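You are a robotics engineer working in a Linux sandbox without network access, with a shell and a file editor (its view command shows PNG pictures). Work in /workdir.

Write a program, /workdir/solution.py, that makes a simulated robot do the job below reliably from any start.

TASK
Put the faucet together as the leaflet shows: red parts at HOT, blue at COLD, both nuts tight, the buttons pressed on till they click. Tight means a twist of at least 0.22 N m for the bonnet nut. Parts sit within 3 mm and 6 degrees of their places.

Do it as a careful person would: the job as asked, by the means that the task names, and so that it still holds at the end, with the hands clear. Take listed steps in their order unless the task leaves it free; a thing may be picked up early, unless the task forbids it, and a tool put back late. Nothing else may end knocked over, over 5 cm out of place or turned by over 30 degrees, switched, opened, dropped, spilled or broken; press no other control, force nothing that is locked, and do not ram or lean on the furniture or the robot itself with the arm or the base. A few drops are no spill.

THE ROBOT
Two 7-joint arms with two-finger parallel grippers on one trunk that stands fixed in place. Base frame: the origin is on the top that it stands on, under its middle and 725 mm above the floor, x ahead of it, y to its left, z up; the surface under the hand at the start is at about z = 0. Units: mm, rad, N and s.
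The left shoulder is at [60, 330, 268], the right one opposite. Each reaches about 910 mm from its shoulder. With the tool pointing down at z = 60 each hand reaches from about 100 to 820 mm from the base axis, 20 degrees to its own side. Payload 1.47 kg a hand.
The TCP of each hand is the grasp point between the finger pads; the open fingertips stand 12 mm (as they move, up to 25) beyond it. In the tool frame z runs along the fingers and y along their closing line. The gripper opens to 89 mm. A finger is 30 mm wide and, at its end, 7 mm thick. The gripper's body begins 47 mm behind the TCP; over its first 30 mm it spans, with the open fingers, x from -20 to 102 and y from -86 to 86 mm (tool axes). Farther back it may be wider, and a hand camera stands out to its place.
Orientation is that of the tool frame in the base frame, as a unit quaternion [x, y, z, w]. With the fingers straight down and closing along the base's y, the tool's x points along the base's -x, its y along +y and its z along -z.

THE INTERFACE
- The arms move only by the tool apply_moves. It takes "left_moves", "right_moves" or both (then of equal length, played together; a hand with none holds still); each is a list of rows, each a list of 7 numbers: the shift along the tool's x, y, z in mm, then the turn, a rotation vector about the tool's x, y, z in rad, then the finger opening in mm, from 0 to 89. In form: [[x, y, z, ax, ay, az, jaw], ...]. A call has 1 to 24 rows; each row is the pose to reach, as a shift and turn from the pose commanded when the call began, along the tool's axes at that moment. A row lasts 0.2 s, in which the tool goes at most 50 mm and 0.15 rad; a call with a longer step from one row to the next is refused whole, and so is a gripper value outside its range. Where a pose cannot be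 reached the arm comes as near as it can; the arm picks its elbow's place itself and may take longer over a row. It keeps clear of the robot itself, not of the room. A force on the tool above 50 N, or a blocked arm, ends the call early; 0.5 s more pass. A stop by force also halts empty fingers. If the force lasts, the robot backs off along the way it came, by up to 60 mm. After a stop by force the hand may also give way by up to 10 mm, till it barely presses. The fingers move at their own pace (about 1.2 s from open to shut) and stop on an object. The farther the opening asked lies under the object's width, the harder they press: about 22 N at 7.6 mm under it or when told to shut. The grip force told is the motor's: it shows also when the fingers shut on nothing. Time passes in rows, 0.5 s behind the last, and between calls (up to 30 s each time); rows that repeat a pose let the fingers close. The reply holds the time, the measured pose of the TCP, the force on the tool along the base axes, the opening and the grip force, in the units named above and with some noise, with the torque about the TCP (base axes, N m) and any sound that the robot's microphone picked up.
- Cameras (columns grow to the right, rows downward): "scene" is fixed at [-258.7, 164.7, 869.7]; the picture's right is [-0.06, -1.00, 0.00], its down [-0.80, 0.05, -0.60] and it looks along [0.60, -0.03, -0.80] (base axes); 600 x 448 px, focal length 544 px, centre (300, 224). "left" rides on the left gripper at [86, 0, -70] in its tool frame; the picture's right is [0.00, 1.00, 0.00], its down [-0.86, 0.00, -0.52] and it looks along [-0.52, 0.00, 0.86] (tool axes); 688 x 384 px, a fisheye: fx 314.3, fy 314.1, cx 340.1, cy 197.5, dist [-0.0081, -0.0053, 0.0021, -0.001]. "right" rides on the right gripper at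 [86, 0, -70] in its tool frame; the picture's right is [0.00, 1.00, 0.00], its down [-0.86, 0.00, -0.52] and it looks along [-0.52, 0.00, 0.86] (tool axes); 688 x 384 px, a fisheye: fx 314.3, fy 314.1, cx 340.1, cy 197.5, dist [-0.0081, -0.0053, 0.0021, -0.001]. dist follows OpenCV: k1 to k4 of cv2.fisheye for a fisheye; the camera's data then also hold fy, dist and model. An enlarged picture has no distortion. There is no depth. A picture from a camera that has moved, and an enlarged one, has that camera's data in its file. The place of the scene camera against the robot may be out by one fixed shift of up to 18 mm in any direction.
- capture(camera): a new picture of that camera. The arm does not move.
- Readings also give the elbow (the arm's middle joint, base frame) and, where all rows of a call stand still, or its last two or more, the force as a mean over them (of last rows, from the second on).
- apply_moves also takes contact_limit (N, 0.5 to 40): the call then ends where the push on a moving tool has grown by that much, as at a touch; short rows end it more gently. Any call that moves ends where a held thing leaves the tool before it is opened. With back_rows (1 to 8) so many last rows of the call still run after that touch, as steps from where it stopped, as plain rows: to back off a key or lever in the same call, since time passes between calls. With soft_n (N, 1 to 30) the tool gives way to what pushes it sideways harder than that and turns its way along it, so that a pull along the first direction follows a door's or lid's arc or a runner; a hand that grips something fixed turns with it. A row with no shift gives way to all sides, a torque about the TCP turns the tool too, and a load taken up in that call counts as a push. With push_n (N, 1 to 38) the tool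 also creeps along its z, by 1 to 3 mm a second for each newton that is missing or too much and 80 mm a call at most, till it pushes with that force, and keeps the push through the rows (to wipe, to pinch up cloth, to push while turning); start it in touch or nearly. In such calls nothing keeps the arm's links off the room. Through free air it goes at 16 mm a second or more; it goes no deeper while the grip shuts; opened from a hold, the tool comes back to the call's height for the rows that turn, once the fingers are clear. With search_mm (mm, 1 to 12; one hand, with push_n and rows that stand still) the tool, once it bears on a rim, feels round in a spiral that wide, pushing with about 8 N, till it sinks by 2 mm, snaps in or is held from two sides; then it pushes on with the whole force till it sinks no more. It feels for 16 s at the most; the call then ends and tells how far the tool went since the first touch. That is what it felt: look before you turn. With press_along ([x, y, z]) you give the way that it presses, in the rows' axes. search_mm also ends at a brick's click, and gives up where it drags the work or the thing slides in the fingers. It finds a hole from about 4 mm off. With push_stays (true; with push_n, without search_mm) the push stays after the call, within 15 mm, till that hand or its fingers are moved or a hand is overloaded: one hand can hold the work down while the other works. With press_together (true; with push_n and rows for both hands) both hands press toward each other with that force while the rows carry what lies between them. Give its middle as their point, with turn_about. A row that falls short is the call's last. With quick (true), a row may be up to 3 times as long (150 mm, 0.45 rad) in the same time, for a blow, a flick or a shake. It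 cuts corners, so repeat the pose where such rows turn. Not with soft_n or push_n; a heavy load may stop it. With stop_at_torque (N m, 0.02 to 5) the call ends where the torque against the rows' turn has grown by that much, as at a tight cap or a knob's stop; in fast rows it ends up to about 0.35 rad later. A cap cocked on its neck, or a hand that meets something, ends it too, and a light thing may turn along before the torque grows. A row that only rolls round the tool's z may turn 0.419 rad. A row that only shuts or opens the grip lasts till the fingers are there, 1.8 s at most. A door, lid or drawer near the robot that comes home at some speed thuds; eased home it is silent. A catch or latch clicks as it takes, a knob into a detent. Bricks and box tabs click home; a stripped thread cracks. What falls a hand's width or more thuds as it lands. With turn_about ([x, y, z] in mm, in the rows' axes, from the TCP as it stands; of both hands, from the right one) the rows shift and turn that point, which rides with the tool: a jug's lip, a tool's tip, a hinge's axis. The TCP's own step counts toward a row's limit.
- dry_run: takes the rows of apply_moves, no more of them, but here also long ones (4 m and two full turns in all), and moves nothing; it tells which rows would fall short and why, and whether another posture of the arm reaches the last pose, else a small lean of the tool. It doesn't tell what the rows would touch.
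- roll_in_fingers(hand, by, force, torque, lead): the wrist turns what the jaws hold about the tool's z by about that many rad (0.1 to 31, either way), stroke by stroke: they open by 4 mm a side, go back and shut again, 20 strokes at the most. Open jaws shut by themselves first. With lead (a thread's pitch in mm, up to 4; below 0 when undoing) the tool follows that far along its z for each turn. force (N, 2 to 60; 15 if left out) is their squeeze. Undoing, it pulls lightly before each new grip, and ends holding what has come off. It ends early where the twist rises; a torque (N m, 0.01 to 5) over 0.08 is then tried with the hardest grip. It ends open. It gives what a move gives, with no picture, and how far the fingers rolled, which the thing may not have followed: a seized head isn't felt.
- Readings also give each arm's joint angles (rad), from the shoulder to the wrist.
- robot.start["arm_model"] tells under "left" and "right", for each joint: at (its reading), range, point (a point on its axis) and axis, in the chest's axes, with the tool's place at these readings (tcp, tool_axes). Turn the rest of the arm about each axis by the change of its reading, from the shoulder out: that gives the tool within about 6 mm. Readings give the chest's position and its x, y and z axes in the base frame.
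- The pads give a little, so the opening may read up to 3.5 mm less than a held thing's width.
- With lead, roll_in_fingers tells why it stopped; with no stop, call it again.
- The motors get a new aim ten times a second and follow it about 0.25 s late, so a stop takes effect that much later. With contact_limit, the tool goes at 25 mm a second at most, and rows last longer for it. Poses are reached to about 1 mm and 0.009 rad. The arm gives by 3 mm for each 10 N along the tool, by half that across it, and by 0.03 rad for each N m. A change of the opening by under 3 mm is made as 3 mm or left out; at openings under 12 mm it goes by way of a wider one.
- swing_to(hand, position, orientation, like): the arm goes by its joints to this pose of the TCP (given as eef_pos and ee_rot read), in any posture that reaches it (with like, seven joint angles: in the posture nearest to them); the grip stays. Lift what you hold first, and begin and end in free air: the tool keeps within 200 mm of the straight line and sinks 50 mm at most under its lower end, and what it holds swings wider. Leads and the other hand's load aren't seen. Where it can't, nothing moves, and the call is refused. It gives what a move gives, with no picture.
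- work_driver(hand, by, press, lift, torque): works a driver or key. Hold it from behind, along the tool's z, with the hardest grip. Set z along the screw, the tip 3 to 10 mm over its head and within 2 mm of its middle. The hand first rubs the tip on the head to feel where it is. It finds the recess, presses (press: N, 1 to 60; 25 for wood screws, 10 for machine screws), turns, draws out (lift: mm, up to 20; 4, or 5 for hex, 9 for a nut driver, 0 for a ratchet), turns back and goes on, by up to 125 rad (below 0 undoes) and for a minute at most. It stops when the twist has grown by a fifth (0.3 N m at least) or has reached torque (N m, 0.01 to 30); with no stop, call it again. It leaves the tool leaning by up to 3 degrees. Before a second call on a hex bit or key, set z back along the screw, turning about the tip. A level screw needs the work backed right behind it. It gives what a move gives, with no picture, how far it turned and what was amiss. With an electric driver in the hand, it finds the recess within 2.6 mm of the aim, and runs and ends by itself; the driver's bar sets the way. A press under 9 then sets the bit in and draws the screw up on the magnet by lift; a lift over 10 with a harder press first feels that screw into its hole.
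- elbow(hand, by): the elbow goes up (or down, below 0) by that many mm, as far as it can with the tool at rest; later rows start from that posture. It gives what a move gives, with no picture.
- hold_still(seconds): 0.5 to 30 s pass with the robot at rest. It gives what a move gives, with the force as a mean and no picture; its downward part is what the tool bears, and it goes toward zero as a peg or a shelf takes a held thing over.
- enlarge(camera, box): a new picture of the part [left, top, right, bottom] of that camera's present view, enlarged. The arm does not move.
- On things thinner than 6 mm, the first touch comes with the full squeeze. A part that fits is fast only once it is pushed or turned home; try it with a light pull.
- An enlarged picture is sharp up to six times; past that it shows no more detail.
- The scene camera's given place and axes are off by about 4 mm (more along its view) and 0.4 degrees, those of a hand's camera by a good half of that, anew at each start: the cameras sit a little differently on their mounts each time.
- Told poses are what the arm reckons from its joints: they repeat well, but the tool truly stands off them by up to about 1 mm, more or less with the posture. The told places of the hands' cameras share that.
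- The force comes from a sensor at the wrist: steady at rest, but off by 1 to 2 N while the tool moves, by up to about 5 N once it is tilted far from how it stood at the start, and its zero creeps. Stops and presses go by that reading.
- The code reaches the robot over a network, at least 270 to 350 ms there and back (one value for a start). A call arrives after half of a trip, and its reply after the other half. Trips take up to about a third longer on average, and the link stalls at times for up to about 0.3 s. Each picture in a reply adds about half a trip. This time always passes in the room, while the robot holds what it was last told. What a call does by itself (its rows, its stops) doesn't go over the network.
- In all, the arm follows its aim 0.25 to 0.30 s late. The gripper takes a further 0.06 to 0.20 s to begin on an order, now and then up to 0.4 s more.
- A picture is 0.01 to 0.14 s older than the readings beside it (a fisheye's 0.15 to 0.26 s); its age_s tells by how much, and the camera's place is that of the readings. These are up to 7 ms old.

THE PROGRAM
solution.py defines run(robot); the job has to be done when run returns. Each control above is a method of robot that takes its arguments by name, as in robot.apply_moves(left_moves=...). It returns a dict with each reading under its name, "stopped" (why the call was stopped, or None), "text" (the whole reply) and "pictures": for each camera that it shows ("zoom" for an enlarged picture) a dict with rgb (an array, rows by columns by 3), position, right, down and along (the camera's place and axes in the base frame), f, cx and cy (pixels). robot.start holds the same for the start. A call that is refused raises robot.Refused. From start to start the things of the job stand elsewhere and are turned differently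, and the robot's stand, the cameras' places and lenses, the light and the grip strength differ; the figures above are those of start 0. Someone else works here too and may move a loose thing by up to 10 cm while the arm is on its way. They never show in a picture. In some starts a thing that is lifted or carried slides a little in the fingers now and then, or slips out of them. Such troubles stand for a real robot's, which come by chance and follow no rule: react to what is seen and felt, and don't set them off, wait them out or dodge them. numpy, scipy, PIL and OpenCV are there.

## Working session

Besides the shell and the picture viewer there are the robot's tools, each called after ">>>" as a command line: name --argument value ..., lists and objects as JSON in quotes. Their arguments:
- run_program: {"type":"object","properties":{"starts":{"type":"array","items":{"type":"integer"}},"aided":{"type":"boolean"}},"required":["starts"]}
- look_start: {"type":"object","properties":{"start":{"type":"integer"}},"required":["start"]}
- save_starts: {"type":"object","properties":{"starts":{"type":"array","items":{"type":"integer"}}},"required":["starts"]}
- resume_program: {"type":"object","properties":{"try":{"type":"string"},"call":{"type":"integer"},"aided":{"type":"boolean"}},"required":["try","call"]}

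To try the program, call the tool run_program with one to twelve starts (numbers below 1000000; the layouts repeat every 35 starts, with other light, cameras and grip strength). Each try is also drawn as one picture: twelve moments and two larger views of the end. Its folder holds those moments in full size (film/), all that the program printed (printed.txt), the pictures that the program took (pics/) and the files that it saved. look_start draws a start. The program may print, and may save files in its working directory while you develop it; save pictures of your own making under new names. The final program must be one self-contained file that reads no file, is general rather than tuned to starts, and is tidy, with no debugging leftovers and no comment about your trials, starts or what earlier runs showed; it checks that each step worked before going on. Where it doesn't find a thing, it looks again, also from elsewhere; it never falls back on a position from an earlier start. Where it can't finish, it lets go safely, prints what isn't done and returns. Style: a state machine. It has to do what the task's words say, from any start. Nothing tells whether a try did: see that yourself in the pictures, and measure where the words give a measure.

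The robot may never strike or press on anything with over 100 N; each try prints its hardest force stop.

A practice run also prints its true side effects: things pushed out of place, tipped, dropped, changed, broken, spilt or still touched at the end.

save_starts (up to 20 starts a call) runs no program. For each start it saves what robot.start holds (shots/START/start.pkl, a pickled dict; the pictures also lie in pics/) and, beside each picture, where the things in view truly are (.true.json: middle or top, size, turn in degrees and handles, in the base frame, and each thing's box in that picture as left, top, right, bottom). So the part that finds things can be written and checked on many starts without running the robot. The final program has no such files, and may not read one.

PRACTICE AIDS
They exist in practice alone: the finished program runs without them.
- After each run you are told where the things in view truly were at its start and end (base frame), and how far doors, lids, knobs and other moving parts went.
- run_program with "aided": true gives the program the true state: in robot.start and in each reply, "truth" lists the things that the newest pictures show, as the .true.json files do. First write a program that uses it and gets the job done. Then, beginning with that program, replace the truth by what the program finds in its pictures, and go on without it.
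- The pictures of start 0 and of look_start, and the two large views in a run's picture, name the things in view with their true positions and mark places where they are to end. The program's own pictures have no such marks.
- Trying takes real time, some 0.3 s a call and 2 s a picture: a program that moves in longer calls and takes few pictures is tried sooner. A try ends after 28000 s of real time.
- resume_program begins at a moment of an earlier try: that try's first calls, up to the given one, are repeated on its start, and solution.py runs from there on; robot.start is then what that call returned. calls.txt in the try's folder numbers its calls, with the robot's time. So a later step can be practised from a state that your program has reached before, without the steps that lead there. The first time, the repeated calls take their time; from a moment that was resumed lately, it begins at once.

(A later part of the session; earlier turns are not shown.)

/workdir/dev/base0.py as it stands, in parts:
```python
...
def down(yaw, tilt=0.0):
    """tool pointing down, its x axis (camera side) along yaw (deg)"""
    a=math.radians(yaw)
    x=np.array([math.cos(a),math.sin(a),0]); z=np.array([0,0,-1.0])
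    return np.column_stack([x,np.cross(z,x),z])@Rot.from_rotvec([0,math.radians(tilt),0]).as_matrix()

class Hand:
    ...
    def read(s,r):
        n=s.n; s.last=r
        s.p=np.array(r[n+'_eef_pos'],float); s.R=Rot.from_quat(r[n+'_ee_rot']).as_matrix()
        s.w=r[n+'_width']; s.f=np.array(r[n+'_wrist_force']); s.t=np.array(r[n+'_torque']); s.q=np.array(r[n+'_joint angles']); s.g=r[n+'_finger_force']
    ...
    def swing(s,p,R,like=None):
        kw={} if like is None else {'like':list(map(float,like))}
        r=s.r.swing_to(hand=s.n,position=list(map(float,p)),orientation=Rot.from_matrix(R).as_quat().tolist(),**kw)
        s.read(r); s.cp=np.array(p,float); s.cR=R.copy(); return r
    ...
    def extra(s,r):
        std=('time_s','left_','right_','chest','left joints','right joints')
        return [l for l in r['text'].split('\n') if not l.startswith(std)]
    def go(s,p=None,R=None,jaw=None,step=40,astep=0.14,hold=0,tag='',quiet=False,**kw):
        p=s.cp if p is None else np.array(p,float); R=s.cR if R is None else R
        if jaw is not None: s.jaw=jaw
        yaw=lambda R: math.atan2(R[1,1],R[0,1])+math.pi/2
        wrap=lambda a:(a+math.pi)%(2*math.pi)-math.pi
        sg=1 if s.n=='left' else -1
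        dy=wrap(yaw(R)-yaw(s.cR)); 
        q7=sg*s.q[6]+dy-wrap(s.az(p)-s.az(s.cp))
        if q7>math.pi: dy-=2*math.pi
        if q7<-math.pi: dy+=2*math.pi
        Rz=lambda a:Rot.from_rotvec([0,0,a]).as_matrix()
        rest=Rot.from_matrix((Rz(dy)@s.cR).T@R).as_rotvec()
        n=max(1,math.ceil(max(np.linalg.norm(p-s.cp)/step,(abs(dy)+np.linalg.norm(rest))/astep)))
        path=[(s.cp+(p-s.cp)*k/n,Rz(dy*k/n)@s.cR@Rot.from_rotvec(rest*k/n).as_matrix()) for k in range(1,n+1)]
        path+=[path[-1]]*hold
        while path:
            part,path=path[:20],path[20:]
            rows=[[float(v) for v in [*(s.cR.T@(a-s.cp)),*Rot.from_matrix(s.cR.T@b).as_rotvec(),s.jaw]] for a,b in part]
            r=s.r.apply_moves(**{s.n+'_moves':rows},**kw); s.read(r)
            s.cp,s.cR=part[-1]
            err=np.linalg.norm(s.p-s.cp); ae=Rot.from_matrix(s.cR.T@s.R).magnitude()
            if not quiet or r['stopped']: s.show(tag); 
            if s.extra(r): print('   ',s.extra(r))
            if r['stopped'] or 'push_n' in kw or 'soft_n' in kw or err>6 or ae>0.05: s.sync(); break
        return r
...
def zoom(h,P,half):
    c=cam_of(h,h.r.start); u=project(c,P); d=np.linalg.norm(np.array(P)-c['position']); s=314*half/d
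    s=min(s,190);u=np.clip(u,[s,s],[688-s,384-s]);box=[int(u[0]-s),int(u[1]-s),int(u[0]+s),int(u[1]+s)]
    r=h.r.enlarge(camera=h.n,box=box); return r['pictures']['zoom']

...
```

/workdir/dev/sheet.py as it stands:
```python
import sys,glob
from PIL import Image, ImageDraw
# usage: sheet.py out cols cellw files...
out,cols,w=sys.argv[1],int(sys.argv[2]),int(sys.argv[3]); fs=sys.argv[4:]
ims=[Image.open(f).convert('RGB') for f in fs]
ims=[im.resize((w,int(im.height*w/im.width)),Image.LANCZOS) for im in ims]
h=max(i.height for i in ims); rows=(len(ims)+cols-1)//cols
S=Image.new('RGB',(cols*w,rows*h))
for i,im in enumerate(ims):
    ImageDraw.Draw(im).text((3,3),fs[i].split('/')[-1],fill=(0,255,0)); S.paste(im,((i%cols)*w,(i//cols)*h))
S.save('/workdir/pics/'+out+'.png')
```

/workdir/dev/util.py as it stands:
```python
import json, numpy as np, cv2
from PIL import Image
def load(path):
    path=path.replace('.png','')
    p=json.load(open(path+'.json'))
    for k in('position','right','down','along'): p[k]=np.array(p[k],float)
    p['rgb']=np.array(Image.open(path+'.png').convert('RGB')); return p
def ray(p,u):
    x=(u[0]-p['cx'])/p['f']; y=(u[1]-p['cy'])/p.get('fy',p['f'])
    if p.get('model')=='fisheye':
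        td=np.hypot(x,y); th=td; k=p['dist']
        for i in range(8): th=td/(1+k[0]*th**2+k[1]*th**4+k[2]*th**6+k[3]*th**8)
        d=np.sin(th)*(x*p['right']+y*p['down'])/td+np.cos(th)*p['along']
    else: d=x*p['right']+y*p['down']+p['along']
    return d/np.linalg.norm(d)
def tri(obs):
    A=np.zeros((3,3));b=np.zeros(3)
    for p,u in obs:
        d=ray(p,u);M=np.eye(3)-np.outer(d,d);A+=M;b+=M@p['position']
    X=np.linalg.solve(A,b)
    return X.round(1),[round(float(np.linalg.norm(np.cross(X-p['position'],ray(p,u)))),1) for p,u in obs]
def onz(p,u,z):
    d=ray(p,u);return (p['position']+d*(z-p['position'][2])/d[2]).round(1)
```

View /workdir/pics/a.png

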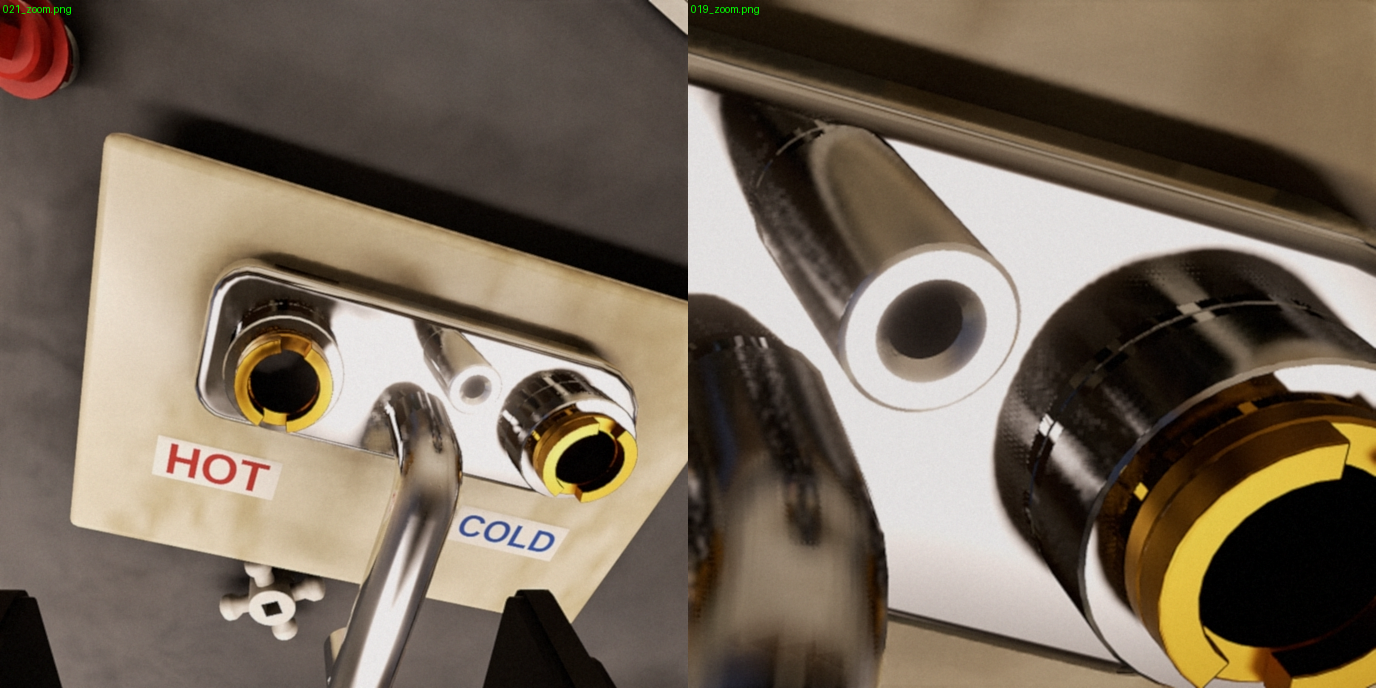

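```bash
cd /workdir/dev; cat > p1_geom.py <<'E'
import math

import cv2
import numpy as np
from scipy import ndimage
from scipy.optimize import least_squares
from scipy.spatial.transform import Rotation

# --------------------------------------------------------------------------
# Geometry (mm and rad; base frame unless told otherwise)
# --------------------------------------------------------------------------

UP = np.array([0.0, 0.0, 1.0])
QUARTER = math.pi / 2


def wrap(angle, period=2 * math.pi):
    return (angle + period / 2) % period - period / 2


def turn(vector):
    """The rotation matrix of a rotation vector."""
    return cv2.Rodrigues(np.asarray(vector, float))[0]


def rotvec(matrix):
    return Rotation.from_matrix(matrix).as_rotvec()


def spin(angle):
    return turn([0.0, 0.0, angle])


def heading(angle):
    return np.array([math.cos(angle), math.sin(angle), 0.0])


def bearing(vector):
    return math.atan2(vector[1], vector[0])


def unit(vector):
    return vector / np.linalg.norm(vector, axis=-1, keepdims=True)


def at_height(point, z):
    return np.array([point[0], point[1], z], float)


def apart(a, b):
    """The level distance between two points."""
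    return math.hypot(a[0] - b[0], a[1] - b[1])


def pointing_down(yaw, pitch=0.0):
    """Tool axes with the camera's side toward yaw; pitch swings the tips that way."""
    return spin(yaw) @ np.diag([1.0, -1.0, -1.0]) @ turn([0.0, pitch, 0.0])


def yaw_of(axes):
    return bearing(axes[:, 1]) + QUARTER


def circle(radius, z, angles):
    angles = np.asarray(angles, float)
    return np.column_stack([radius * np.cos(angles), radius * np.sin(angles),
                            np.full(len(angles), float(z))])


def around(count):
    return np.arange(count) * 2 * math.pi / count


class View:
    """A picture with its camera's pose and lens."""

    def __init__(self, picture, position=None, axes=None):
        self.rgb = np.asarray(picture["rgb"])
        self.position = np.array(picture["position"] if position is None else position, float)
        self.axes = camera_axes(picture) if axes is None else axes
        self.focal = np.array([picture["f"], picture.get("fy", picture["f"])], float)
        self.centre = np.array([picture["cx"], picture["cy"]], float) - 0.5
        self.bend = picture["dist"] if picture.get("model") == "fisheye" else None
        self.size = np.array(self.rgb.shape[1::-1])

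    def _stretch(self, angle):
        return 1 + sum(k * angle ** (2 * i + 2) for i, k in enumerate(self.bend))

    def project(self, points):
        local = (np.asarray(points, float) - self.position) @ self.axes
        side, depth = local[..., :2], local[..., 2:]
        if self.bend is None:
            return self.centre + self.focal * side / np.maximum(depth, 1e-3)
        radius = np.linalg.norm(side, axis=-1, keepdims=True) + 1e-9
        angle = np.arctan2(radius, depth)
        return self.centre + self.focal * side / radius * angle * self._stretch(np.minimum(angle, 1.4))

    def rays(self, pixels):
        side = (np.asarray(pixels, float) - self.centre) / self.focal
        if self.bend is None:
            depth = np.ones(side.shape[:-1] + (1,))
        else:
            radius = np.linalg.norm(side, axis=-1, keepdims=True) + 1e-9
            angle = radius
            for _ in range(4):
                angle = radius / self._stretch(angle)
            side, depth = side / radius * np.sin(angle), np.cos(angle)
        return unit(np.concatenate([side, depth], -1)) @ self.axes.T

    def on_level(self, pixels, z):
        """Where the rays of these pixels meet the level plane at height z."""
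        rays = self.rays(pixels)
        return self.position + rays * (z - self.position[2]) / np.minimum(rays[..., 2:], -0.02)

    def shows(self, pixels, margin=0.0):
        return np.all((pixels >= margin) & (pixels <= self.size - 1 - margin), axis=-1)

    def scale(self, point):
        """Pixels to the mm at a point."""
        offset = np.asarray(point, float) - self.position
        return self.focal[0] / (offset @ self.axes[:, 2] if self.bend is None else np.linalg.norm(offset))


def camera_axes(picture):
    axes = np.column_stack([picture[key] for key in ("right", "down", "along")])
    return Rotation.from_matrix(axes).as_matrix()


def sample(image, pixels):
    """The image's values at pixel positions of any shape."""
    flat = np.asarray(pixels, np.float32).reshape(-1, 2)
    count = len(flat)
    flat = np.resize(flat, (-(-count // 1024), 1024, 2))
    values = cv2.remap(image, flat, None, cv2.INTER_LINEAR, borderMode=cv2.BORDER_REPLICATE)
    return values.reshape((-1,) + image.shape[2:])[:count].reshape(np.shape(pixels)[:-1] + image.shape[2:])


E
cat > p2_kin.py <<'E'
class Chain:
    """An arm's kinematics, for judging reach and posture."""

    def __init__(self, model, chest, shoulder_sign):
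        self.zero = np.array(model["at"], float)
        self.limits = np.array(model["range"], float)
        self.points = np.array(model["point"], float) + chest
        self.axes = unit(np.array(model["axis"], float))
        self.tcp = np.array(model["tcp"], float) + chest
        self.tool = Rotation.from_matrix(np.array(model["tool_axes"], float).T).as_matrix()
        self.shoulder = self.points[0]
        self.sign = shoulder_sign

    def forward(self, joints):
        """The joints' points and axes, the TCP and the tool's axes."""
        rotation, shift = np.eye(3), np.zeros(3)
        points, axes = np.empty((7, 3)), np.empty((7, 3))
        for i in range(7):
            points[i], axes[i] = rotation @ self.points[i] + shift, rotation @ self.axes[i]
            rotation = rotation @ turn(self.axes[i] * (joints[i] - self.zero[i]))
            shift = points[i] - rotation @ self.points[i]
        return points, axes, rotation @ self.tcp + shift, rotation @ self.tool

    def posture(self, position, tool, seed=None):
        """Elbow-up joint angles that reach the pose with some range to spare, or None."""
        if seed is None:
            outward = bearing(position - self.shoulder)
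            seed = [-self.sign * outward, 0.0, 0.0, 2.1, 0.0, 1.0,
                    self.sign * wrap(yaw_of(tool) - outward)]
        joints = np.array(seed, float)
        free = [0, 1, 3, 4, 5, 6]
        for _ in range(40):
            points, axes, tcp, now = self.forward(joints)
            error = np.concatenate([position - tcp, 200 * cv2.Rodrigues(tool @ now.T)[0].ravel()])
            if np.abs(error).max() < 0.3:
                break
            jacobian = np.hstack([np.cross(axes, tcp - points), 200 * axes])[free].T
            step = jacobian.T @ np.linalg.solve(jacobian @ jacobian.T + 25 * np.eye(6), error)
            joints[free] += step * min(1.0, 0.4 / np.abs(step).max())
        else:
            return None
        spare = np.minimum(joints - self.limits[:, 0], self.limits[:, 1] - joints)
        return joints if spare.min() > 0.06 and spare[6] > 0.2 and joints[3] > 0.62 else None


E
python3 - <<'E'
import pickle
exec(open('p1_geom.py').read()+open('p2_kin.py').read())
np.set_printoptions(precision=2,suppress=True,linewidth=200)
for k in (0,1,2,6,12):
    s=pickle.load(open(f'../shots/{k}/start.pkl','rb'))
    print(k,s['left_eef_pos'],s['left_ee_rot'],s['right_eef_pos'],s['right_ee_rot'],s['chest position'],s['pictures']['scene']['position'],s['pictures']['left']['f'],s['pictures']['right']['f'], s['left_joint angles'],s['right_joint angles'])
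s=pickle.load(open(f'../shots/0/start.pkl','rb'))
import time
for n,sg in(('left',1),('right',-1)):
    c=Chain(s['arm_model'][n],np.array(s['chest position']),sg)
    print(c.forward(np.array(s[n+'_joint angles']))[2:], s[n+'_eef_pos'])
    t=time.time()
    for r in (150,180,200,250,400,600,700,715,725,735):
        print(r,c.posture(np.array([60+r,330*sg,25.]),pointing_down(1.0)))
    print(time.time()-t)
E
```

```text
0 [333.0, 206.5, 385.3] [-0.001, 1.0, 0.0, 0.0] [379.0, -97.3, 378.0] [0.0, 1.0, 0.0, 0.0] [0.1, 0.0, 268.0] [-258.7  164.7  869.7] 314.3 314.3 [0.7, -0.592, -0.182, 2.11, -0.101, 1.614, -2.595] [0.829, -0.274, -0.166, 1.89, -0.044, 1.52, -2.47]
1 [384.8, 257.9, 331.7] [0.0, 1.0, 0.0, 0.001] [368.7, -132.4, 386.7] [0.001, 1.0, 0.0, 0.0] [0.2, 0.1, 268.1] [ 298.3  324.1 1050.6] 314.3 314.3 [0.787, -0.56, -0.424, 2.204, -0.222, 1.457, -2.693] [1.011, -0.384, -0.339, 1.939, -0.124, 1.566, -2.443]
2 [383.1, 79.6, 319.3] [0.001, 1.0, 0.0, 0.0] [413.7, -313.9, 312.6] [0.0, 1.0, -0.002, 0.0] [0.0, 0.0, 268.0] [  98.1 -176.9  990.7] 314.3 314.3 [0.843, -0.243, -0.162, 2.03, -0.04, 1.353, -2.447] [1.354, -0.852, -0.881, 2.162, -0.621, 1.604, -2.484]
6 [462.7, -3.3, 368.2] [0.0, 1.0, 0.0, 0.0] [436.7, -410.6, 370.7] [0.0, 1.0, 0.001, 0.0] [-0.1, 0.1, 268.0] [ 279.3 -951.4  646.5] 314.3 314.3 [0.524, 0.176, 0.192, 1.428, -0.033, 1.543, -2.428] [-1.213, -0.466, 0.759, 1.93, 0.316, 1.562, 2.628]
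12 [342.2, 190.4, 342.3] [-0.001, 1.0, -0.001, -0.001] [353.7, -168.4, 327.4] [0.001, 1.0, 0.0, 0.0] [-0.0, -0.2, 267.9] [ 695.7 -244.7 1031.4] 314.3 314.3 [0.731, -0.569, -0.197, 2.22, -0.105, 1.482, -2.566] [1.073, -0.55, -0.428, 2.21, -0.22, 1.443, -2.412]
(array([333.13, 206.86, 385.64]), array([[-1., -0.,  0.],
       [-0.,  1., -0.],
       [-0., -0., -1.]])) [333.0, 206.5, 385.3]
150 None
180 None
200 None
250 [ 0.   -0.24  0.    3.02  0.    0.36  1.  ]
400 [0.   0.18 0.   2.51 0.   0.45 1.  ]
600 [0.   0.69 0.   1.67 0.   0.78 1.  ]
700 [ 0.    1.08  0.    0.96 -0.    1.1   1.  ]
715 [ 0.    1.2   0.    0.75 -0.    1.19  1.  ]
725 None
735 None
0.014048099517822266
(array([379.32, -97.41, 378.18]), array([[-1.,  0.,  0.],
       [ 0.,  1.,  0.],
       [-0.,  0., -1.]])) [379.0, -97.3, 378.0]
150 None
180 None
200 None
250 [-0.   -0.24  0.    3.02  0.    0.36 -1.  ]
400 [-0.    0.18  0.    2.51 -0.    0.45 -1.  ]
600 [-0.    0.69  0.    1.67  0.    0.78 -1.  ]
700 [-0.    1.08  0.    0.96  0.    1.1  -1.  ]
715 [-0.    1.2   0.    0.75  0.    1.19 -1.  ]
725 None
735 None
0.013712644577026367
```

```bash
cd /workdir/dev; cat > x_common.py <<'E'
CAM=np.array([86,0,-70.]); 
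def setup(robot):
    L=Hand(robot,'left'); Rr=Hand(robot,'right')
    for h,sg in((L,1),(Rr,-1)):
        h.c=Chain(robot.start['arm_model'][h.n],np.array(robot.start['chest position']),sg)
    return L,Rr
def sw(h,p,R):
    p=np.array(p,float); q=h.c.posture(p,R); t=h.last['time_s']
    try: h.swing(p,R,q)
    except h.r.Refused as e: print('refused',p,e); return False
    print('swing',h.n,'dt %.1f'%(h.last['time_s']-t),'err',(h.p-p).round(1),rotvec(R.T@h.R).round(3),'dq',None if q is None else (h.q-q).round(2),h.last['stopped'] or '',h.extra(h.last) or '')
    return True
def lookat(h,P,C):
    P=np.array(P,float);C=np.array(C,float); a=unit(P-C); 
    R=pointing_down(bearing(-a),math.radians(31.2)-math.acos(-a[2]))
    return sw(h,C-R@CAM,R)
E
cat > e3.py <<'E'
def run(robot):
    L,Rr=setup(robot)
    sw(Rr,[300,-350,330],down(0))
    F=np.array([376,48,81.])
    sw(L,[376,100,330],down(-130))
    for yaw,z in((-135,180),(-45,230),(45,180),(135-10,230)):
        sw(L,[376,48,z],down(yaw)); zoom(L,F,78)
    sw(L,[376,200,260],down(90))
    # gripper profile
    sw(L,[350,100,250],down(-90))
    lookat(Rr,[350,100,290],[350,-200,300])
    for w in (89,46,20):
        L.go(jaw=w,hold=5,quiet=True); zoom(Rr,[350,100,290],110)
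    sw(L,[350,100,250],down(0)); zoom(Rr,[380,100,320],150)
    # cartridge
    sw(L,[526,109,200],down(118-90)); L.go([526,109,70],jaw=30); L.go(jaw=0,hold=1); zoom(L,[526,109,40],40);L.go([526,109,200])
    sw(L,[350,-20,290],down(0));  zoom(Rr,[350,-20,255],45)
    sw(L,[350,-20,290],down(-90));  zoom(Rr,[350,-20,255],45)
    sw(L,[350,-20,300],down(-90,70));  zoom(Rr,L.p+L.R[:,2]*45,35)
    sw(L,[526,109,200],down(118-90)); L.go([526,109,70.5]); L.go(jaw=30,hold=1); L.go([526,109,200])
    # rod
    sw(L,[547,250,200],down(0)); L.go([547,250,97]); L.go(jaw=0,hold=1); zoom(L,[547,250,70],40);L.go([547,250,200],step=10)
    sw(L,[350,-20,290],down(-90));  zoom(Rr,[350,-20,235],55)
    sw(L,[547,250,200],down(0)); L.go([547,250,130]);L.go([547,250,97],step=4,contact_limit=5); L.go(jaw=30,hold=1); L.go([547,250,200])
    # handle
    sw(L,[291,161,200],down(167-180)); L.go(jaw=75,hold=3); L.go([291,161,28]); L.go(jaw=0,hold=1); zoom(L,[291,161,12],45);L.go([291,161,200])
    sw(L,[350,-20,290],down(-90));  zoom(Rr,[350,-20,275],40)
    sw(L,[350,-20,300],down(-90,80));  zoom(Rr,L.p+L.R[:,2]*20,35)
    sw(L,[291,161,200],down(167-180)); L.go([291,161,28.5]); L.go(jaw=75,hold=1); L.go([291,161,200])
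    lookat(L,[350,-20,290],[350,160,300])
    for P,w in (([166,-85,27],55),([163,-163,28],35)):
        sw(Rr,[P[0],P[1],200],down(0));Rr.go(jaw=w,hold=3); Rr.go(P); Rr.go(jaw=0,hold=1); zoom(Rr,[P[0],P[1],7],30); Rr.go([P[0],P[1],200])
        sw(Rr,[350,-20,300],down(90));  zoom(L,[350,-20,280],30)
        sw(Rr,[350,-20,300],down(90,80));  zoom(L,Rr.p+Rr.R[:,2]*25,25)
        sw(Rr,[P[0],P[1],200],down(0)); Rr.go(np.array(P)+[0,0,.5]); Rr.go(jaw=w,hold=1); Rr.go([P[0],P[1],200])
E
sed -i 's/if s.extra(r): print/if s.extra(r) and not r["stopped"]: print/; s/,.q.,s.q.round(2),s.last\[.stopped.\] or ..)/,(s.last["stopped"] or "")[:90])/' base0.py
cat p1_geom.py p2_kin.py base0.py x_common.py e3.py > ../solution.py; echo 'print("done")' >> ../solution.py
```

```text
(no output)
```

>>> run_program --starts '[0]'

```text
start 0: the program ran to its end; ended at 153 s after 91 calls; force stops 2, the hardest at 76 N; side effects: none; picture: runs/005_start0/film.png
truly, at the start (base frame, mm): red cartridge middle [526.0, 109.0, 34.0], turned 118.0 degrees; cross handle middle [291.0, 161.0, 12.0], turned 167.0 degrees; blue cartridge middle [418.0, 335.0, 12.0], turned -148.0 degrees; cross handle middle [34.0, -120.0, 12.0], turned -73.0 degrees; pop-up rod middle [547.0, 250.0, 45.0], turned -124.0 degrees; bonnet nut middle [105.0, 95.0, 7.0], turned 137.0 degrees; red index button middle [163.0, -163.0, 6.0], turned 124.0 degrees; bonnet nut middle [166.0, -85.0, 7.0], turned -114.0 degrees; blue index button middle [181.0, -272.0, 6.0], turned 154.0 degrees; leaflet middle [588.0, -91.0, 133.0], turned -149.0 degrees; drilled block middle [523.0, 267.0, 20.0], turned -124.0 degrees
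truly, at the end (base frame, mm): red cartridge middle [526.0, 109.0, 34.0], turned 118.0 degrees; cross handle middle [343.0, 208.0, 12.0], turned 166.0 degrees; blue cartridge middle [418.0, 335.0, 12.0], turned -148.0 degrees; cross handle middle [34.0, -120.0, 12.0], turned -73.0 degrees; pop-up rod middle [548.0, 250.0, 45.0], turned -124.0 degrees; bonnet nut middle [105.0, 95.0, 7.0], turned 137.0 degrees; red index button middle [163.0, -163.0, 6.0], turned 124.0 degrees; bonnet nut middle [166.0, -86.0, 7.0], turned -115.0 degrees; blue index button middle [181.0, -272.0, 6.0], turned 154.0 degrees; leaflet middle [588.0, -91.0, 133.0], turned -149.0 degrees; chrome polish bottle middle [247.0, -530.0, 85.0], turned -135.0 degrees; drilled block middle [523.0, 267.0, 20.0], turned -124.0 degrees
7 199.6] yaw 0.1 z [ 0.  0. -1.] w 38.4 g 21.2 f [ 0.1 -0.6 -1. ] T [0.08 0.02 0.01] 
    ['stops so far: 2, the hardest at 76 N']
refused [350. -20. 300.] it found no way there; nothing moved
refused [350. -20. 300.] it found no way there; nothing moved
swing right dt 3.0 err [-0.3 -0.6 -0.1] [0. 0. 0.] dq [-0.06 -0.    0.06  0.    0.04  0.   -0.04]  ['stops so far: 2, the hardest at 76 N']
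 right t 129.4 p [165.7 -85.3  27.6] yaw 0.0 z [ 0.  0. -1.] w 38.4 g 21.3 f [ 0.2 -0.4 -1. ] T [0.07 0.02 0.01] 
    ['stops so far: 2, the hardest at 76 N']
 right t 131.1 p [165.6 -85.3  27.4] yaw 0.0 z [ 0.     0.002 -1.   ] w 54.7 g 0.1 f [ 0.2 -0.4 -0.3] T [0.08 0.02 0.01] 
    ['stops so far: 2, the hardest at 76 N']
 right t 133.0 p [165.8 -85.  200.5] yaw -0.0 z [ 0.002  0.006 -1.   ] w 54.7 g 0.1 f [0.4 0.  0.4] T [ 0.03  0.06 -0.01] 
    ['stops so far: 2, the hardest at 76 N']
swing right dt 1.5 err [ 0.1 -0.1 -0.7] [0.004 0.    0.   ] dq [ 0.01 -0.   -0.02  0.   -0.01 -0.    0.01]  ['stops so far: 2, the hardest at 76 N']
 right t 136.6 p [ 163.2 -163.3  199.6] yaw 0.0 z [ 0.  0. -1.] w 34.9 g 0.0 f [ 0.5 -0.1 -0.5] T [0.02 0.07 0.  ] 
    ['stops so far: 2, the hardest at 76 N']
 right t 138.7 p [ 162.8 -163.3   27.9] yaw -0.0 z [-0.002 -0.002 -1.   ] w 34.9 g 0.0 f [ 0.  -0.4 -0.1] T [0.05 0.01 0.  ] 
    ['stops so far: 2, the hardest at 76 N']
 right t 140.6 p [ 163.  -163.1   28.1] yaw 0.0 z [ 0.     0.002 -1.   ] w 18.9 g 21.9 f [ 0.3 -0.4  0.1] T [0.06 0.05 0.01] 
    ['stops so far: 2, the hardest at 76 N']
 right t 143.0 p [ 162.8 -162.7  200.7] yaw -0.0 z [ 0.002  0.002 -1.   ] w 18.9 g 21.7 f [ 0.7 -0.5 -0.2] T [0.08 0.1  0.  ] 
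    ['stops so far: 2, the hardest at 76 N']
refused [350. -20. 300.] it found no way there; nothing moved
refused [350. -20. 300.] it found no way there; nothing moved
swing right dt 3.6 err [ 0.   0.6 -0.2] [ 0.    -0.002 -0.002] dq [-0.04  0.01  0.03 -0.    0.03 -0.   -0.03]  ['stops so far: 2, the hardest at 76 N']
 right t 149.4 p [ 162.4 -162.7   28.6] yaw 0.1 z [-0.002 -0.    -1.   ] w 18.9 g 22.2 f [ 0.6 -0.2 -0.2] T [0.06 0.08 0.02] 
    ['stops so far: 2, the hardest at 76 N']
 right t 151.1 p [ 162.9 -162.8   28.2] yaw 0.1 z [-0.002 -0.    -1.   ] w 35.2 g 0.0 f [ 0.3 -0.4 -0.3] T [0.07 0.05 0.02] 
    ['stops so far: 2, the hardest at 76 N']
 right t 153.0 p [ 163.3 -162.5  200.5] yaw 0.0 z [-0.002  0.006 -1.   ] w 35.2 g 0.2 f [ 0.6 -0.4 -0.1] T [0.07 0.07 0.  ] 
    ['stops so far: 2, the hardest at 76 N']
```

```bash
cd /workdir; grep -E 'swing|refused|Error' runs/005_start0/printed.txt | cut -c1-150 | head -24; grep -vE 'g 0\.[0-9]|swing' runs/005_start0/printed.txt | cut -c1-150 | head -20; ls runs/005_start0/pics/*.png | xargs -n1 basename | tr '\n' ' '
```

```text
swing right dt 3.6 err [-0.5 -0.4 -0.1] [-0.004  0.     0.002] dq [ 0. -0.  0.  0. -0. -0.  0.]  
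swing left dt 5.8 err [-0.1 -0.2  0. ] [ 0.     0.004 -0.003] dq [-0.04  0.    0.04 -0.    0.01  0.   -0.01]  
swing left dt 1.6 err [-0.1  0.1 -0.7] [-0.003  0.003 -0.   ] dq [-0.1   0.    0.1  -0.    0.01  0.   -0.01]  
swing left dt 3.4 err [ 0.1 -0.4  0.1] [0.003 0.001 0.003] dq [-0.09 -0.    0.08  0.    0.01 -0.   -0.01]  
swing left dt 3.5 err [-0.4  0.2 -0.2] [-0.002  0.006 -0.003] dq [-0.08 -0.    0.08  0.    0.   -0.    0.  ]  
swing left dt 3.2 err [-0.4  0.5 -0.4] [ 0.003  0.001 -0.006] dq None  
swing left dt 3.0 err [ 0.   0.4 -0.6] [ 0.001  0.004 -0.   ] dq [ 0.01  0.   -0.    0.   -0.01  0.    0.  ]  
swing left dt 4.3 err [-0.1  0.   0. ] [ 0.003 -0.003 -0.003] dq [-0.01 -0.    0.01  0.   -0.   -0.    0.  ]  
swing right dt 23.9 err [-0.3  0.5 -0.3] [ 0. -0.  0.] dq [-0. -0.  0.  0.  0.  0. -0.]  
swing left dt 3.4 err [-0.1  0.   0. ] [ 0.002 -0.004 -0.002] dq [-0.03  0.    0.03 -0.    0.01  0.   -0.01]  
swing left dt 2.3 err [ 0.2  0.1 -0.1] [ 0.003 -0.003 -0.004] dq [ 0.05  0.01 -0.05 -0.01  0.01  0.01 -0.01]  
swing left dt 1.5 err [-0.3 -0.3 -0.3] [-0.002  0.002 -0.002] dq [-0.02 -0.    0.02  0.    0.   -0.   -0.  ]  
refused [350. -20. 290.] it found no way there; nothing moved
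swing left dt 6.0 err [-0.1  0.4 -0.2] [0.003 0.004 0.   ] dq [-0.   -0.    0.    0.    0.01  0.   -0.01]  
swing left dt 5.3 err [ 0.6  0.1 -0.1] [ 0.    -0.002  0.004] dq [ 0.02  0.   -0.02 -0.    0.    0.   -0.01]  
swing left dt 2.1 err [-0.5 -0.1  0.2] [-0.002  0.004 -0.004] dq [ 0.09 -0.   -0.09  0.01  0.01 -0.01 -0.01]  
refused [350. -20. 290.] it found no way there; nothing moved
swing left dt 1.9 err [-0.2 -0.3  0.1] [ 0.    -0.002 -0.004] dq [-0. -0.  0. -0. -0.  0.  0.]  
swing left dt 2.1 err [-0.3 -0.3  0.2] [ 0.004 -0.002 -0.001] dq [-0.02  0.    0.02 -0.    0.01  0.   -0.01]  
refused [350. -20. 290.] it found no way there; nothing moved
swing left dt 5.0 err [ 0.4 -0.1  0.1] [-0.002  0.    -0.004] dq [ 0.01  0.   -0.01 -0.   -0.    0.    0.  ]  ['stops so far: 1, the hardest at 50 N']
swing left dt 4.6 err [-0.1  0.2 -0.3] [ 0.002 -0.004 -0.001] dq [-0.02  0.01  0.02 -0.    0.01  0.   -0.01]  ['stops so far: 1, the hardest at 50 N']
swing left dt 2.3 err [ 0.3  0.4 -0.3] [-0.004  0.002 -0.002] dq [-0.01 -0.    0.01  0.    0.   -0.    0.  ]  ['stops so far: 2, the hardest at 76 N']
swing right dt 88.3 err [ 0.1 -0.3 -0.1] [0. 0. 0.] dq [-0.04 -0.    0.04  0.    0.03 -0.   -0.03]  ['stops so far: 2, the hardest at 76 N']
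done
 left t 45.8 p [525.6 109.1  69.8] yaw 28.1 z [-0.002  0.001 -1.   ] w 8.0 g 22.2 f [0.1 0.  0.2] T [-0.02  0.01  0.  ] 
 left t 48.0 p [525.6 109.5 200.6] yaw 28.1 z [-0.002  0.001 -1.   ] w 8.0 g 21.8 f [ 0.2  0.  -0.3] T [-0.01  0.04  0.  ] 
refused [350. -20. 290.] it found no way there; nothing moved
 left t 62.7 p [525.9 109.   69.8] yaw 28.1 z [ 0.    -0.002 -1.   ] w 8.0 g 22.1 f [-0.1  0.  -0.4] T [ 0.01 -0.03  0.01] 
 left t 71.8 p [546.5 249.5  97.3] yaw 0.2 z [-0.002 -0.    -1.   ] w 13.4 g 22.0 f [0.  0.  0.1] T [-0.01  0.    0.  ] 
 left t 75.4 p [546.9 249.7 200.4] yaw 0.2 z [ 0.  0. -1.] w 13.4 g 21.8 f [-0.1  0.2 -0.4] T [-0.02 -0.01  0.  ] 
refused [350. -20. 290.] it found no way there; nothing moved
 left t 78.6 p [546.9 250.  130.1] yaw 0.2 z [ 0.  0. -1.] w 13.4 g 21.8 f [-0.2  0.   0. ] T [ 0.01 -0.03  0.  ] 
 left t 81.3 p [546.9 250.   97.3] yaw 0.2 z [-0.002 -0.    -1.   ] w 13.4 g 21.7 f [-0.3  0.2  0.2] T [-0.02 -0.02  0.  ] 
 left t 93.5 p [289.8 153.6 116.9] yaw -14.2 z [ 0.005 -0.021 -1.   ] w 0.0 g 16.3 f [-0.2 -0.2  0.1] T [ 0.04 -0.05  0.  ] 
    ['stops so far: 1, the hardest at 50 N']
 left t 95.6 p [290.6 161.  199.4] yaw -14.4 z [ 0.004 -0.017 -1.   ] w 0.0 g 16.2 f [-0.2  0.2 -0.1] T [-0.03 -0.03  0.  ] 
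    ['stops so far: 1, the hardest at 50 N']
refused [350. -20. 290.] it found no way there; nothing moved
    ['stops so far: 2, the hardest at 76 N']
    ['stops so far: 2, the hardest at 76 N']
    ['stops so far: 2, the hardest at 76 N']
    ['stops so far: 2, the hardest at 76 N']
 right t 122.0 p [165.8 -85.4  26.8] yaw 0.0 z [ 0.     0.002 -1.   ] w 38.4 g 21.3 f [ 0.1 -0.4  0.3] T [0.08 0.01 0.01] 
000_left.png 000_right.png 000_scene.png 005_zoom.png 008_zoom.png 010_zoom.png 013_zoom.png 019_zoom.png 022_zoom.png 025_zoom.png 027_zoom.png 032_zoom.png 036_zoom.png 038_zoom.png 041_zoom.png 052_zoom.png 055_zoom.png 068_zoom.png 072_zoom.png 074_zoom.png 088_zoom.png 091_zoom.png 093_zoom.png 104_zoom.png 108_zoom.png 110_zoom.png 
```

```bash
cd /workdir; grep -E 'stopped' runs/005_start0/printed.txt | cut -c1-260; cd runs/005_start0/pics; python3 /workdir/dev/sheet.py a 4 440 019_zoom.png 022_zoom.png 025_zoom.png 027_zoom.png 032_zoom.png 038_zoom.png 041_zoom.png 052_zoom.png 068_zoom.png 074_zoom.png 088_zoom.png 104_zoom.png
```

```text
 left t 91.0 p [290.2 153.3 117.2] yaw -14.7 z [ 0.006 -0.019 -1.   ] w 86.1 g 0.1 f [0.  0.1 0.3] T [-0.01 -0.01  0.  ] stopped in row 5 (left hand): the force on the tool passed its limit at 50 N (the readings
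 left t 107.3 p [291.4 161.8  69.3] yaw -13.5 z [ 0.03  -0.054 -0.998] w 0.0 g 0.0 f [-0.7 -1.1  2.5] T [-0.05 -0.08 -0.02] stopped in row 5 (left hand): the force on the tool passed its limit at 76 N (the readings
```

View /workdir/pics/a.png

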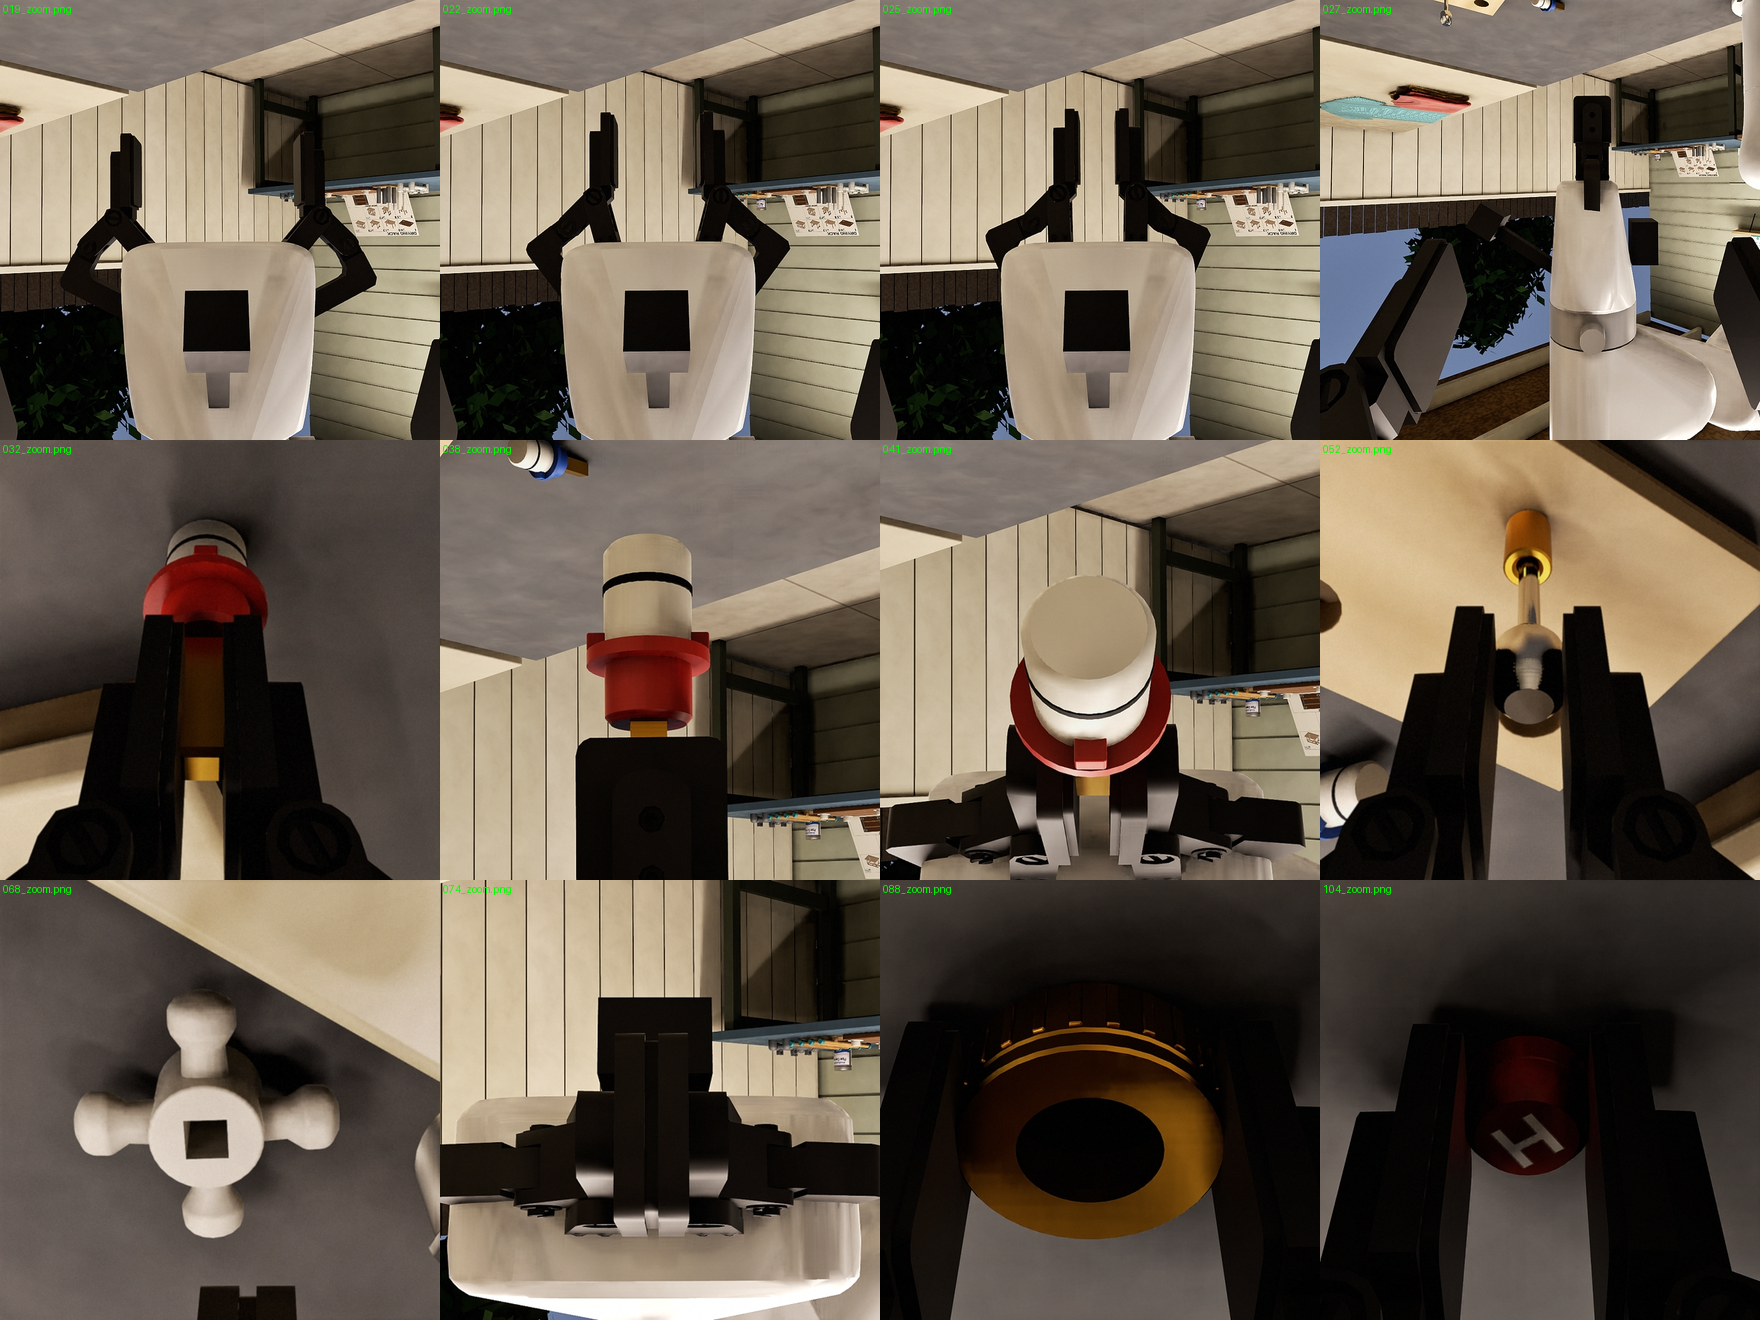

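```bash
cd /workdir/dev; cat > lib.py <<'E'
import glob,pickle,json,sys,os
from util import load
for _f in sorted(glob.glob('/workdir/dev/p[0-9]_*.py')): exec(compile(open(_f).read(),_f,'exec'))
from PIL import Image
np.set_printoptions(precision=2,suppress=True,linewidth=200)
def truth(k):
    T={}
    for c in ['scene','left','right']:
        for t in json.load(open(f'/workdir/shots/{k}/pics/000_{c}.true.json'))['things']: T[(t['name'],tuple(t['centre']))]=t
    return list(T.values())
def save(name,im): Image.fromarray(im).save('/workdir/pics/'+name+'.png')
def tile(ims,cols):
    h=max(i.shape[0] for i in ims);w=max(i.shape[1] for i in ims)
    S=np.zeros((h*((len(ims)+cols-1)//cols),w*cols,3),np.uint8)
    for i,m in enumerate(ims):
        if m.ndim==2: m=np.dstack([m]*3)
        S[i//cols*h:i//cols*h+m.shape[0],i%cols*w:i%cols*w+m.shape[1]]=m
    return S
E
python3 - <<'E'
from lib import *
ims=[]
xs=np.arange(1100,-300,-4.);ys=np.arange(850,-850,-4.)
G=np.dstack([*np.meshgrid(xs,ys,indexing='ij'),np.zeros((len(xs),len(ys)))])
for k in (0,1,2,3,6,8,12,14,15,16,17,18):
    s=pickle.load(open(f'../shots/{k}/start.pkl','rb'))
    acc=[]
    for c in ('scene','left','right'):
        v=View(s['pictures'][c]);u=v.project(G);m=sample(v.rgb,u).astype(float)
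        ok=v.shows(u)&(m.max(-1)>25); m[~ok]=np.nan; acc.append(m)
    acc=np.array(acc); b=np.nan_to_num(acc.mean(-1),nan=999).argmin(0)
    m=np.nan_to_num(np.take_along_axis(acc,b[None,:,:,None],0)[0]).astype(np.uint8)
    for x in range(-200,1100,200): m[int((1100-x)/4),::3]=(0,255,0)
    for y in range(-800,850,200): m[::3,int((850-y)/4)]=(0,255,0)
    cv2.putText(m,str(k),(5,20),0,.7,(255,0,255),2); ims.append(m)
save('a',tile(ims,4))
# gripper profile
R='/workdir/runs/005_start0/pics/';k=688/440
def ony(v,u,y):
    r=v.rays(np.array(u)*k);p=v.position+r*(y-v.position[1])/r[1];return (p-[350,100,250]).round(0)[[0,2]].tolist()
for f,pts in(('019',[(141,137,85),(301,137,85),(120,134,85),(110,152,90),(112,205,90),(103,218,90),(62,282,94),(377,282,94),(122,280,85),(315,280,85),(220,243,83),(185,291,10),(249,351,0)]),('022',[(160,113,85),(150,131,90),(145,196,90),(87,250,94),(350,248,94)]),('025',[(185,110,85),(173,128,90),(168,193,90),(106,236,94),(331,233,94)])):
    v=View(load(R+f+'_zoom'));print(f,[ony(v,p[:2],p[2]) for p in pts])
v=View(load(R+'027_zoom'));print([ony(v,p[:2],p[2]) for p in [(254,98,83),(290,98,83),(239,183,55),(295,183,55),(232,310,70),(316,310,70),(310,219,85),(338,219,85),(338,264,85),(146,230,85),(164,204,85),(190,214,100),(230,400,100),(395,385,100)]])
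E
```

```text
019 [[42.0, -5.0], [-42.0, -5.0], [54.0, -6.0], [60.0, 2.0], [59.0, 31.0], [63.0, 38.0], [86.0, 72.0], [-84.0, 72.0], [52.0, 70.0], [-49.0, 70.0], [1.0, 51.0], [14.0, 69.0], [-10.0, 90.0]]
022 [[33.0, -18.0], [38.0, -9.0], [41.0, 26.0], [73.0, 55.0], [-69.0, 54.0]]
025 [[19.0, -19.0], [26.0, -11.0], [29.0, 24.0], [62.0, 47.0], [-59.0, 46.0]]
[[17.0, -18.0], [-13.0, -18.0], [27.0, 52.0], [-15.0, 52.0], [33.0, 152.0], [-32.0, 152.0], [-29.0, 83.0], [-53.0, 83.0], [-52.0, 120.0], [107.0, 92.0], [92.0, 70.0], [74.0, 80.0], [39.0, 239.0], [-104.0, 227.0]]
```

View /workdir/pics/a.png

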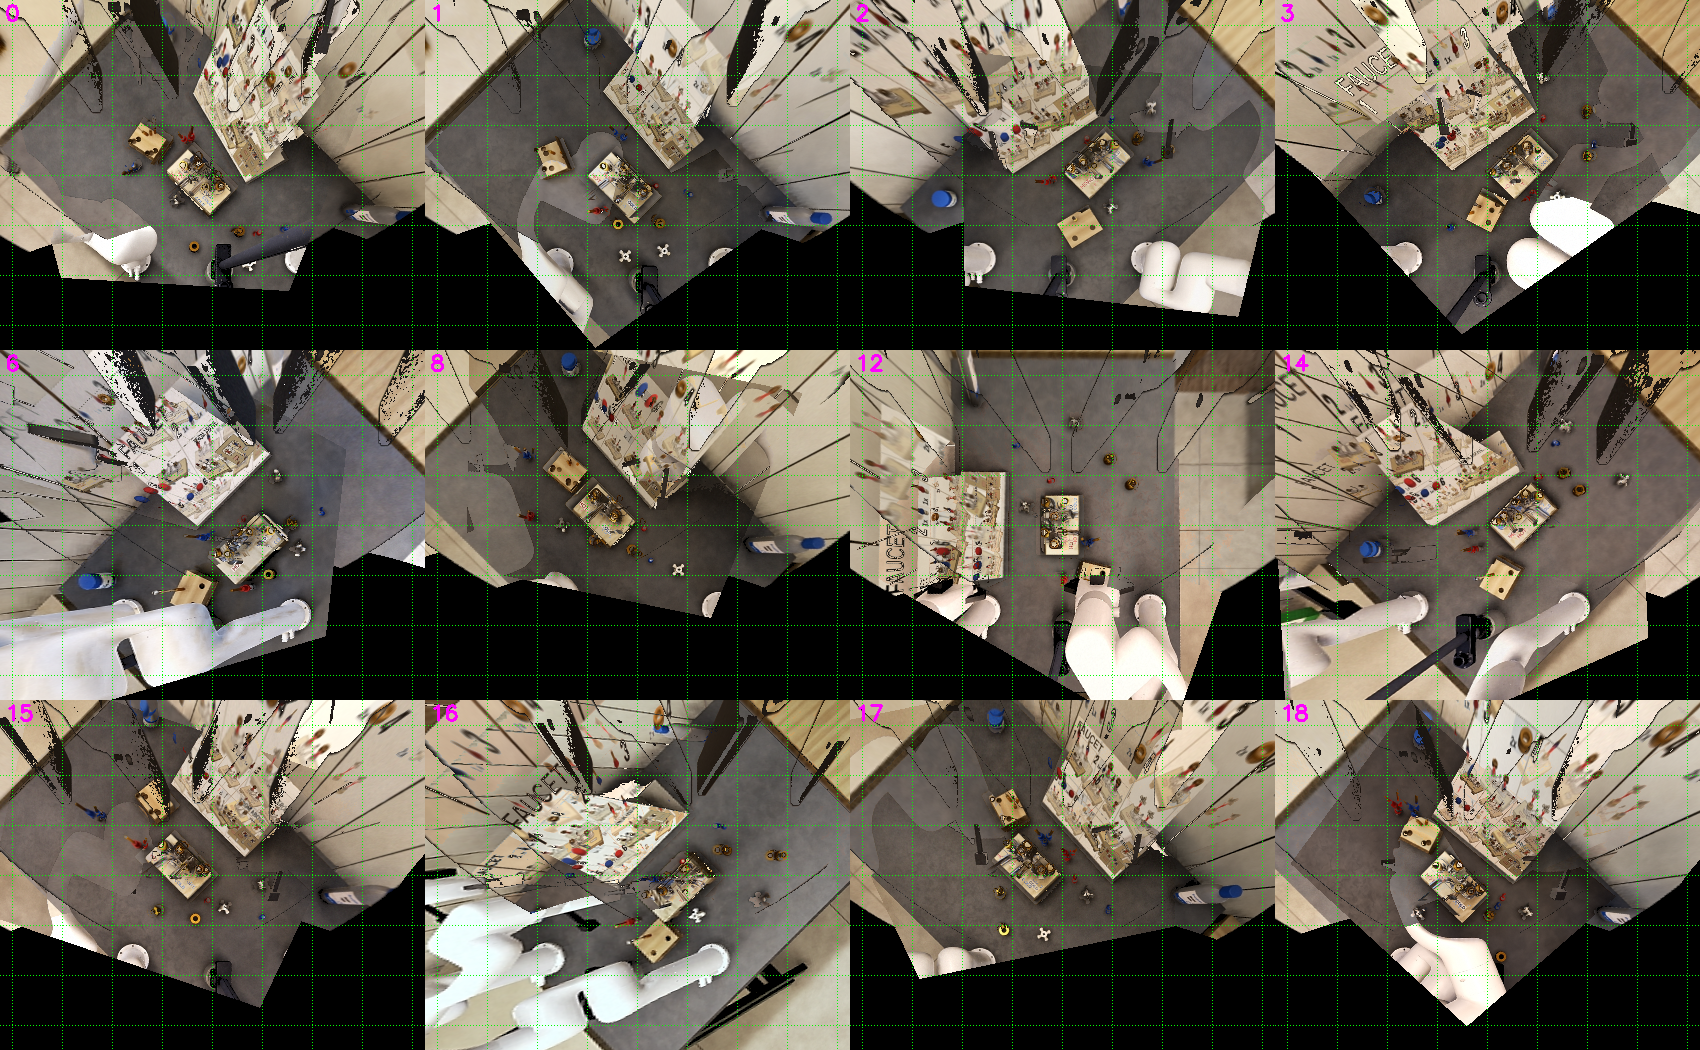

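```bash
cd /workdir/dev; cat > e4.py <<'E'
def run(robot):
    L,Rr=setup(robot)
    R=pointing_down(math.pi,math.radians(31.2))
    order=[(L,170),(Rr,-170)]
    if L.p[1]>60: pass
    if Rr.p[1]>-170 and L.p[1]>170: order.reverse()
    for h,y in order: sw(h,np.array([330,y,540.])-R@CAM,R); print(h.last[h.n+'_elbow'],h.q)
    for c in('left','right','scene'): robot.capture(camera=c)
E
cat p1_geom.py p2_kin.py base0.py x_common.py e4.py > ../solution.py
```

```text
(no output)
```

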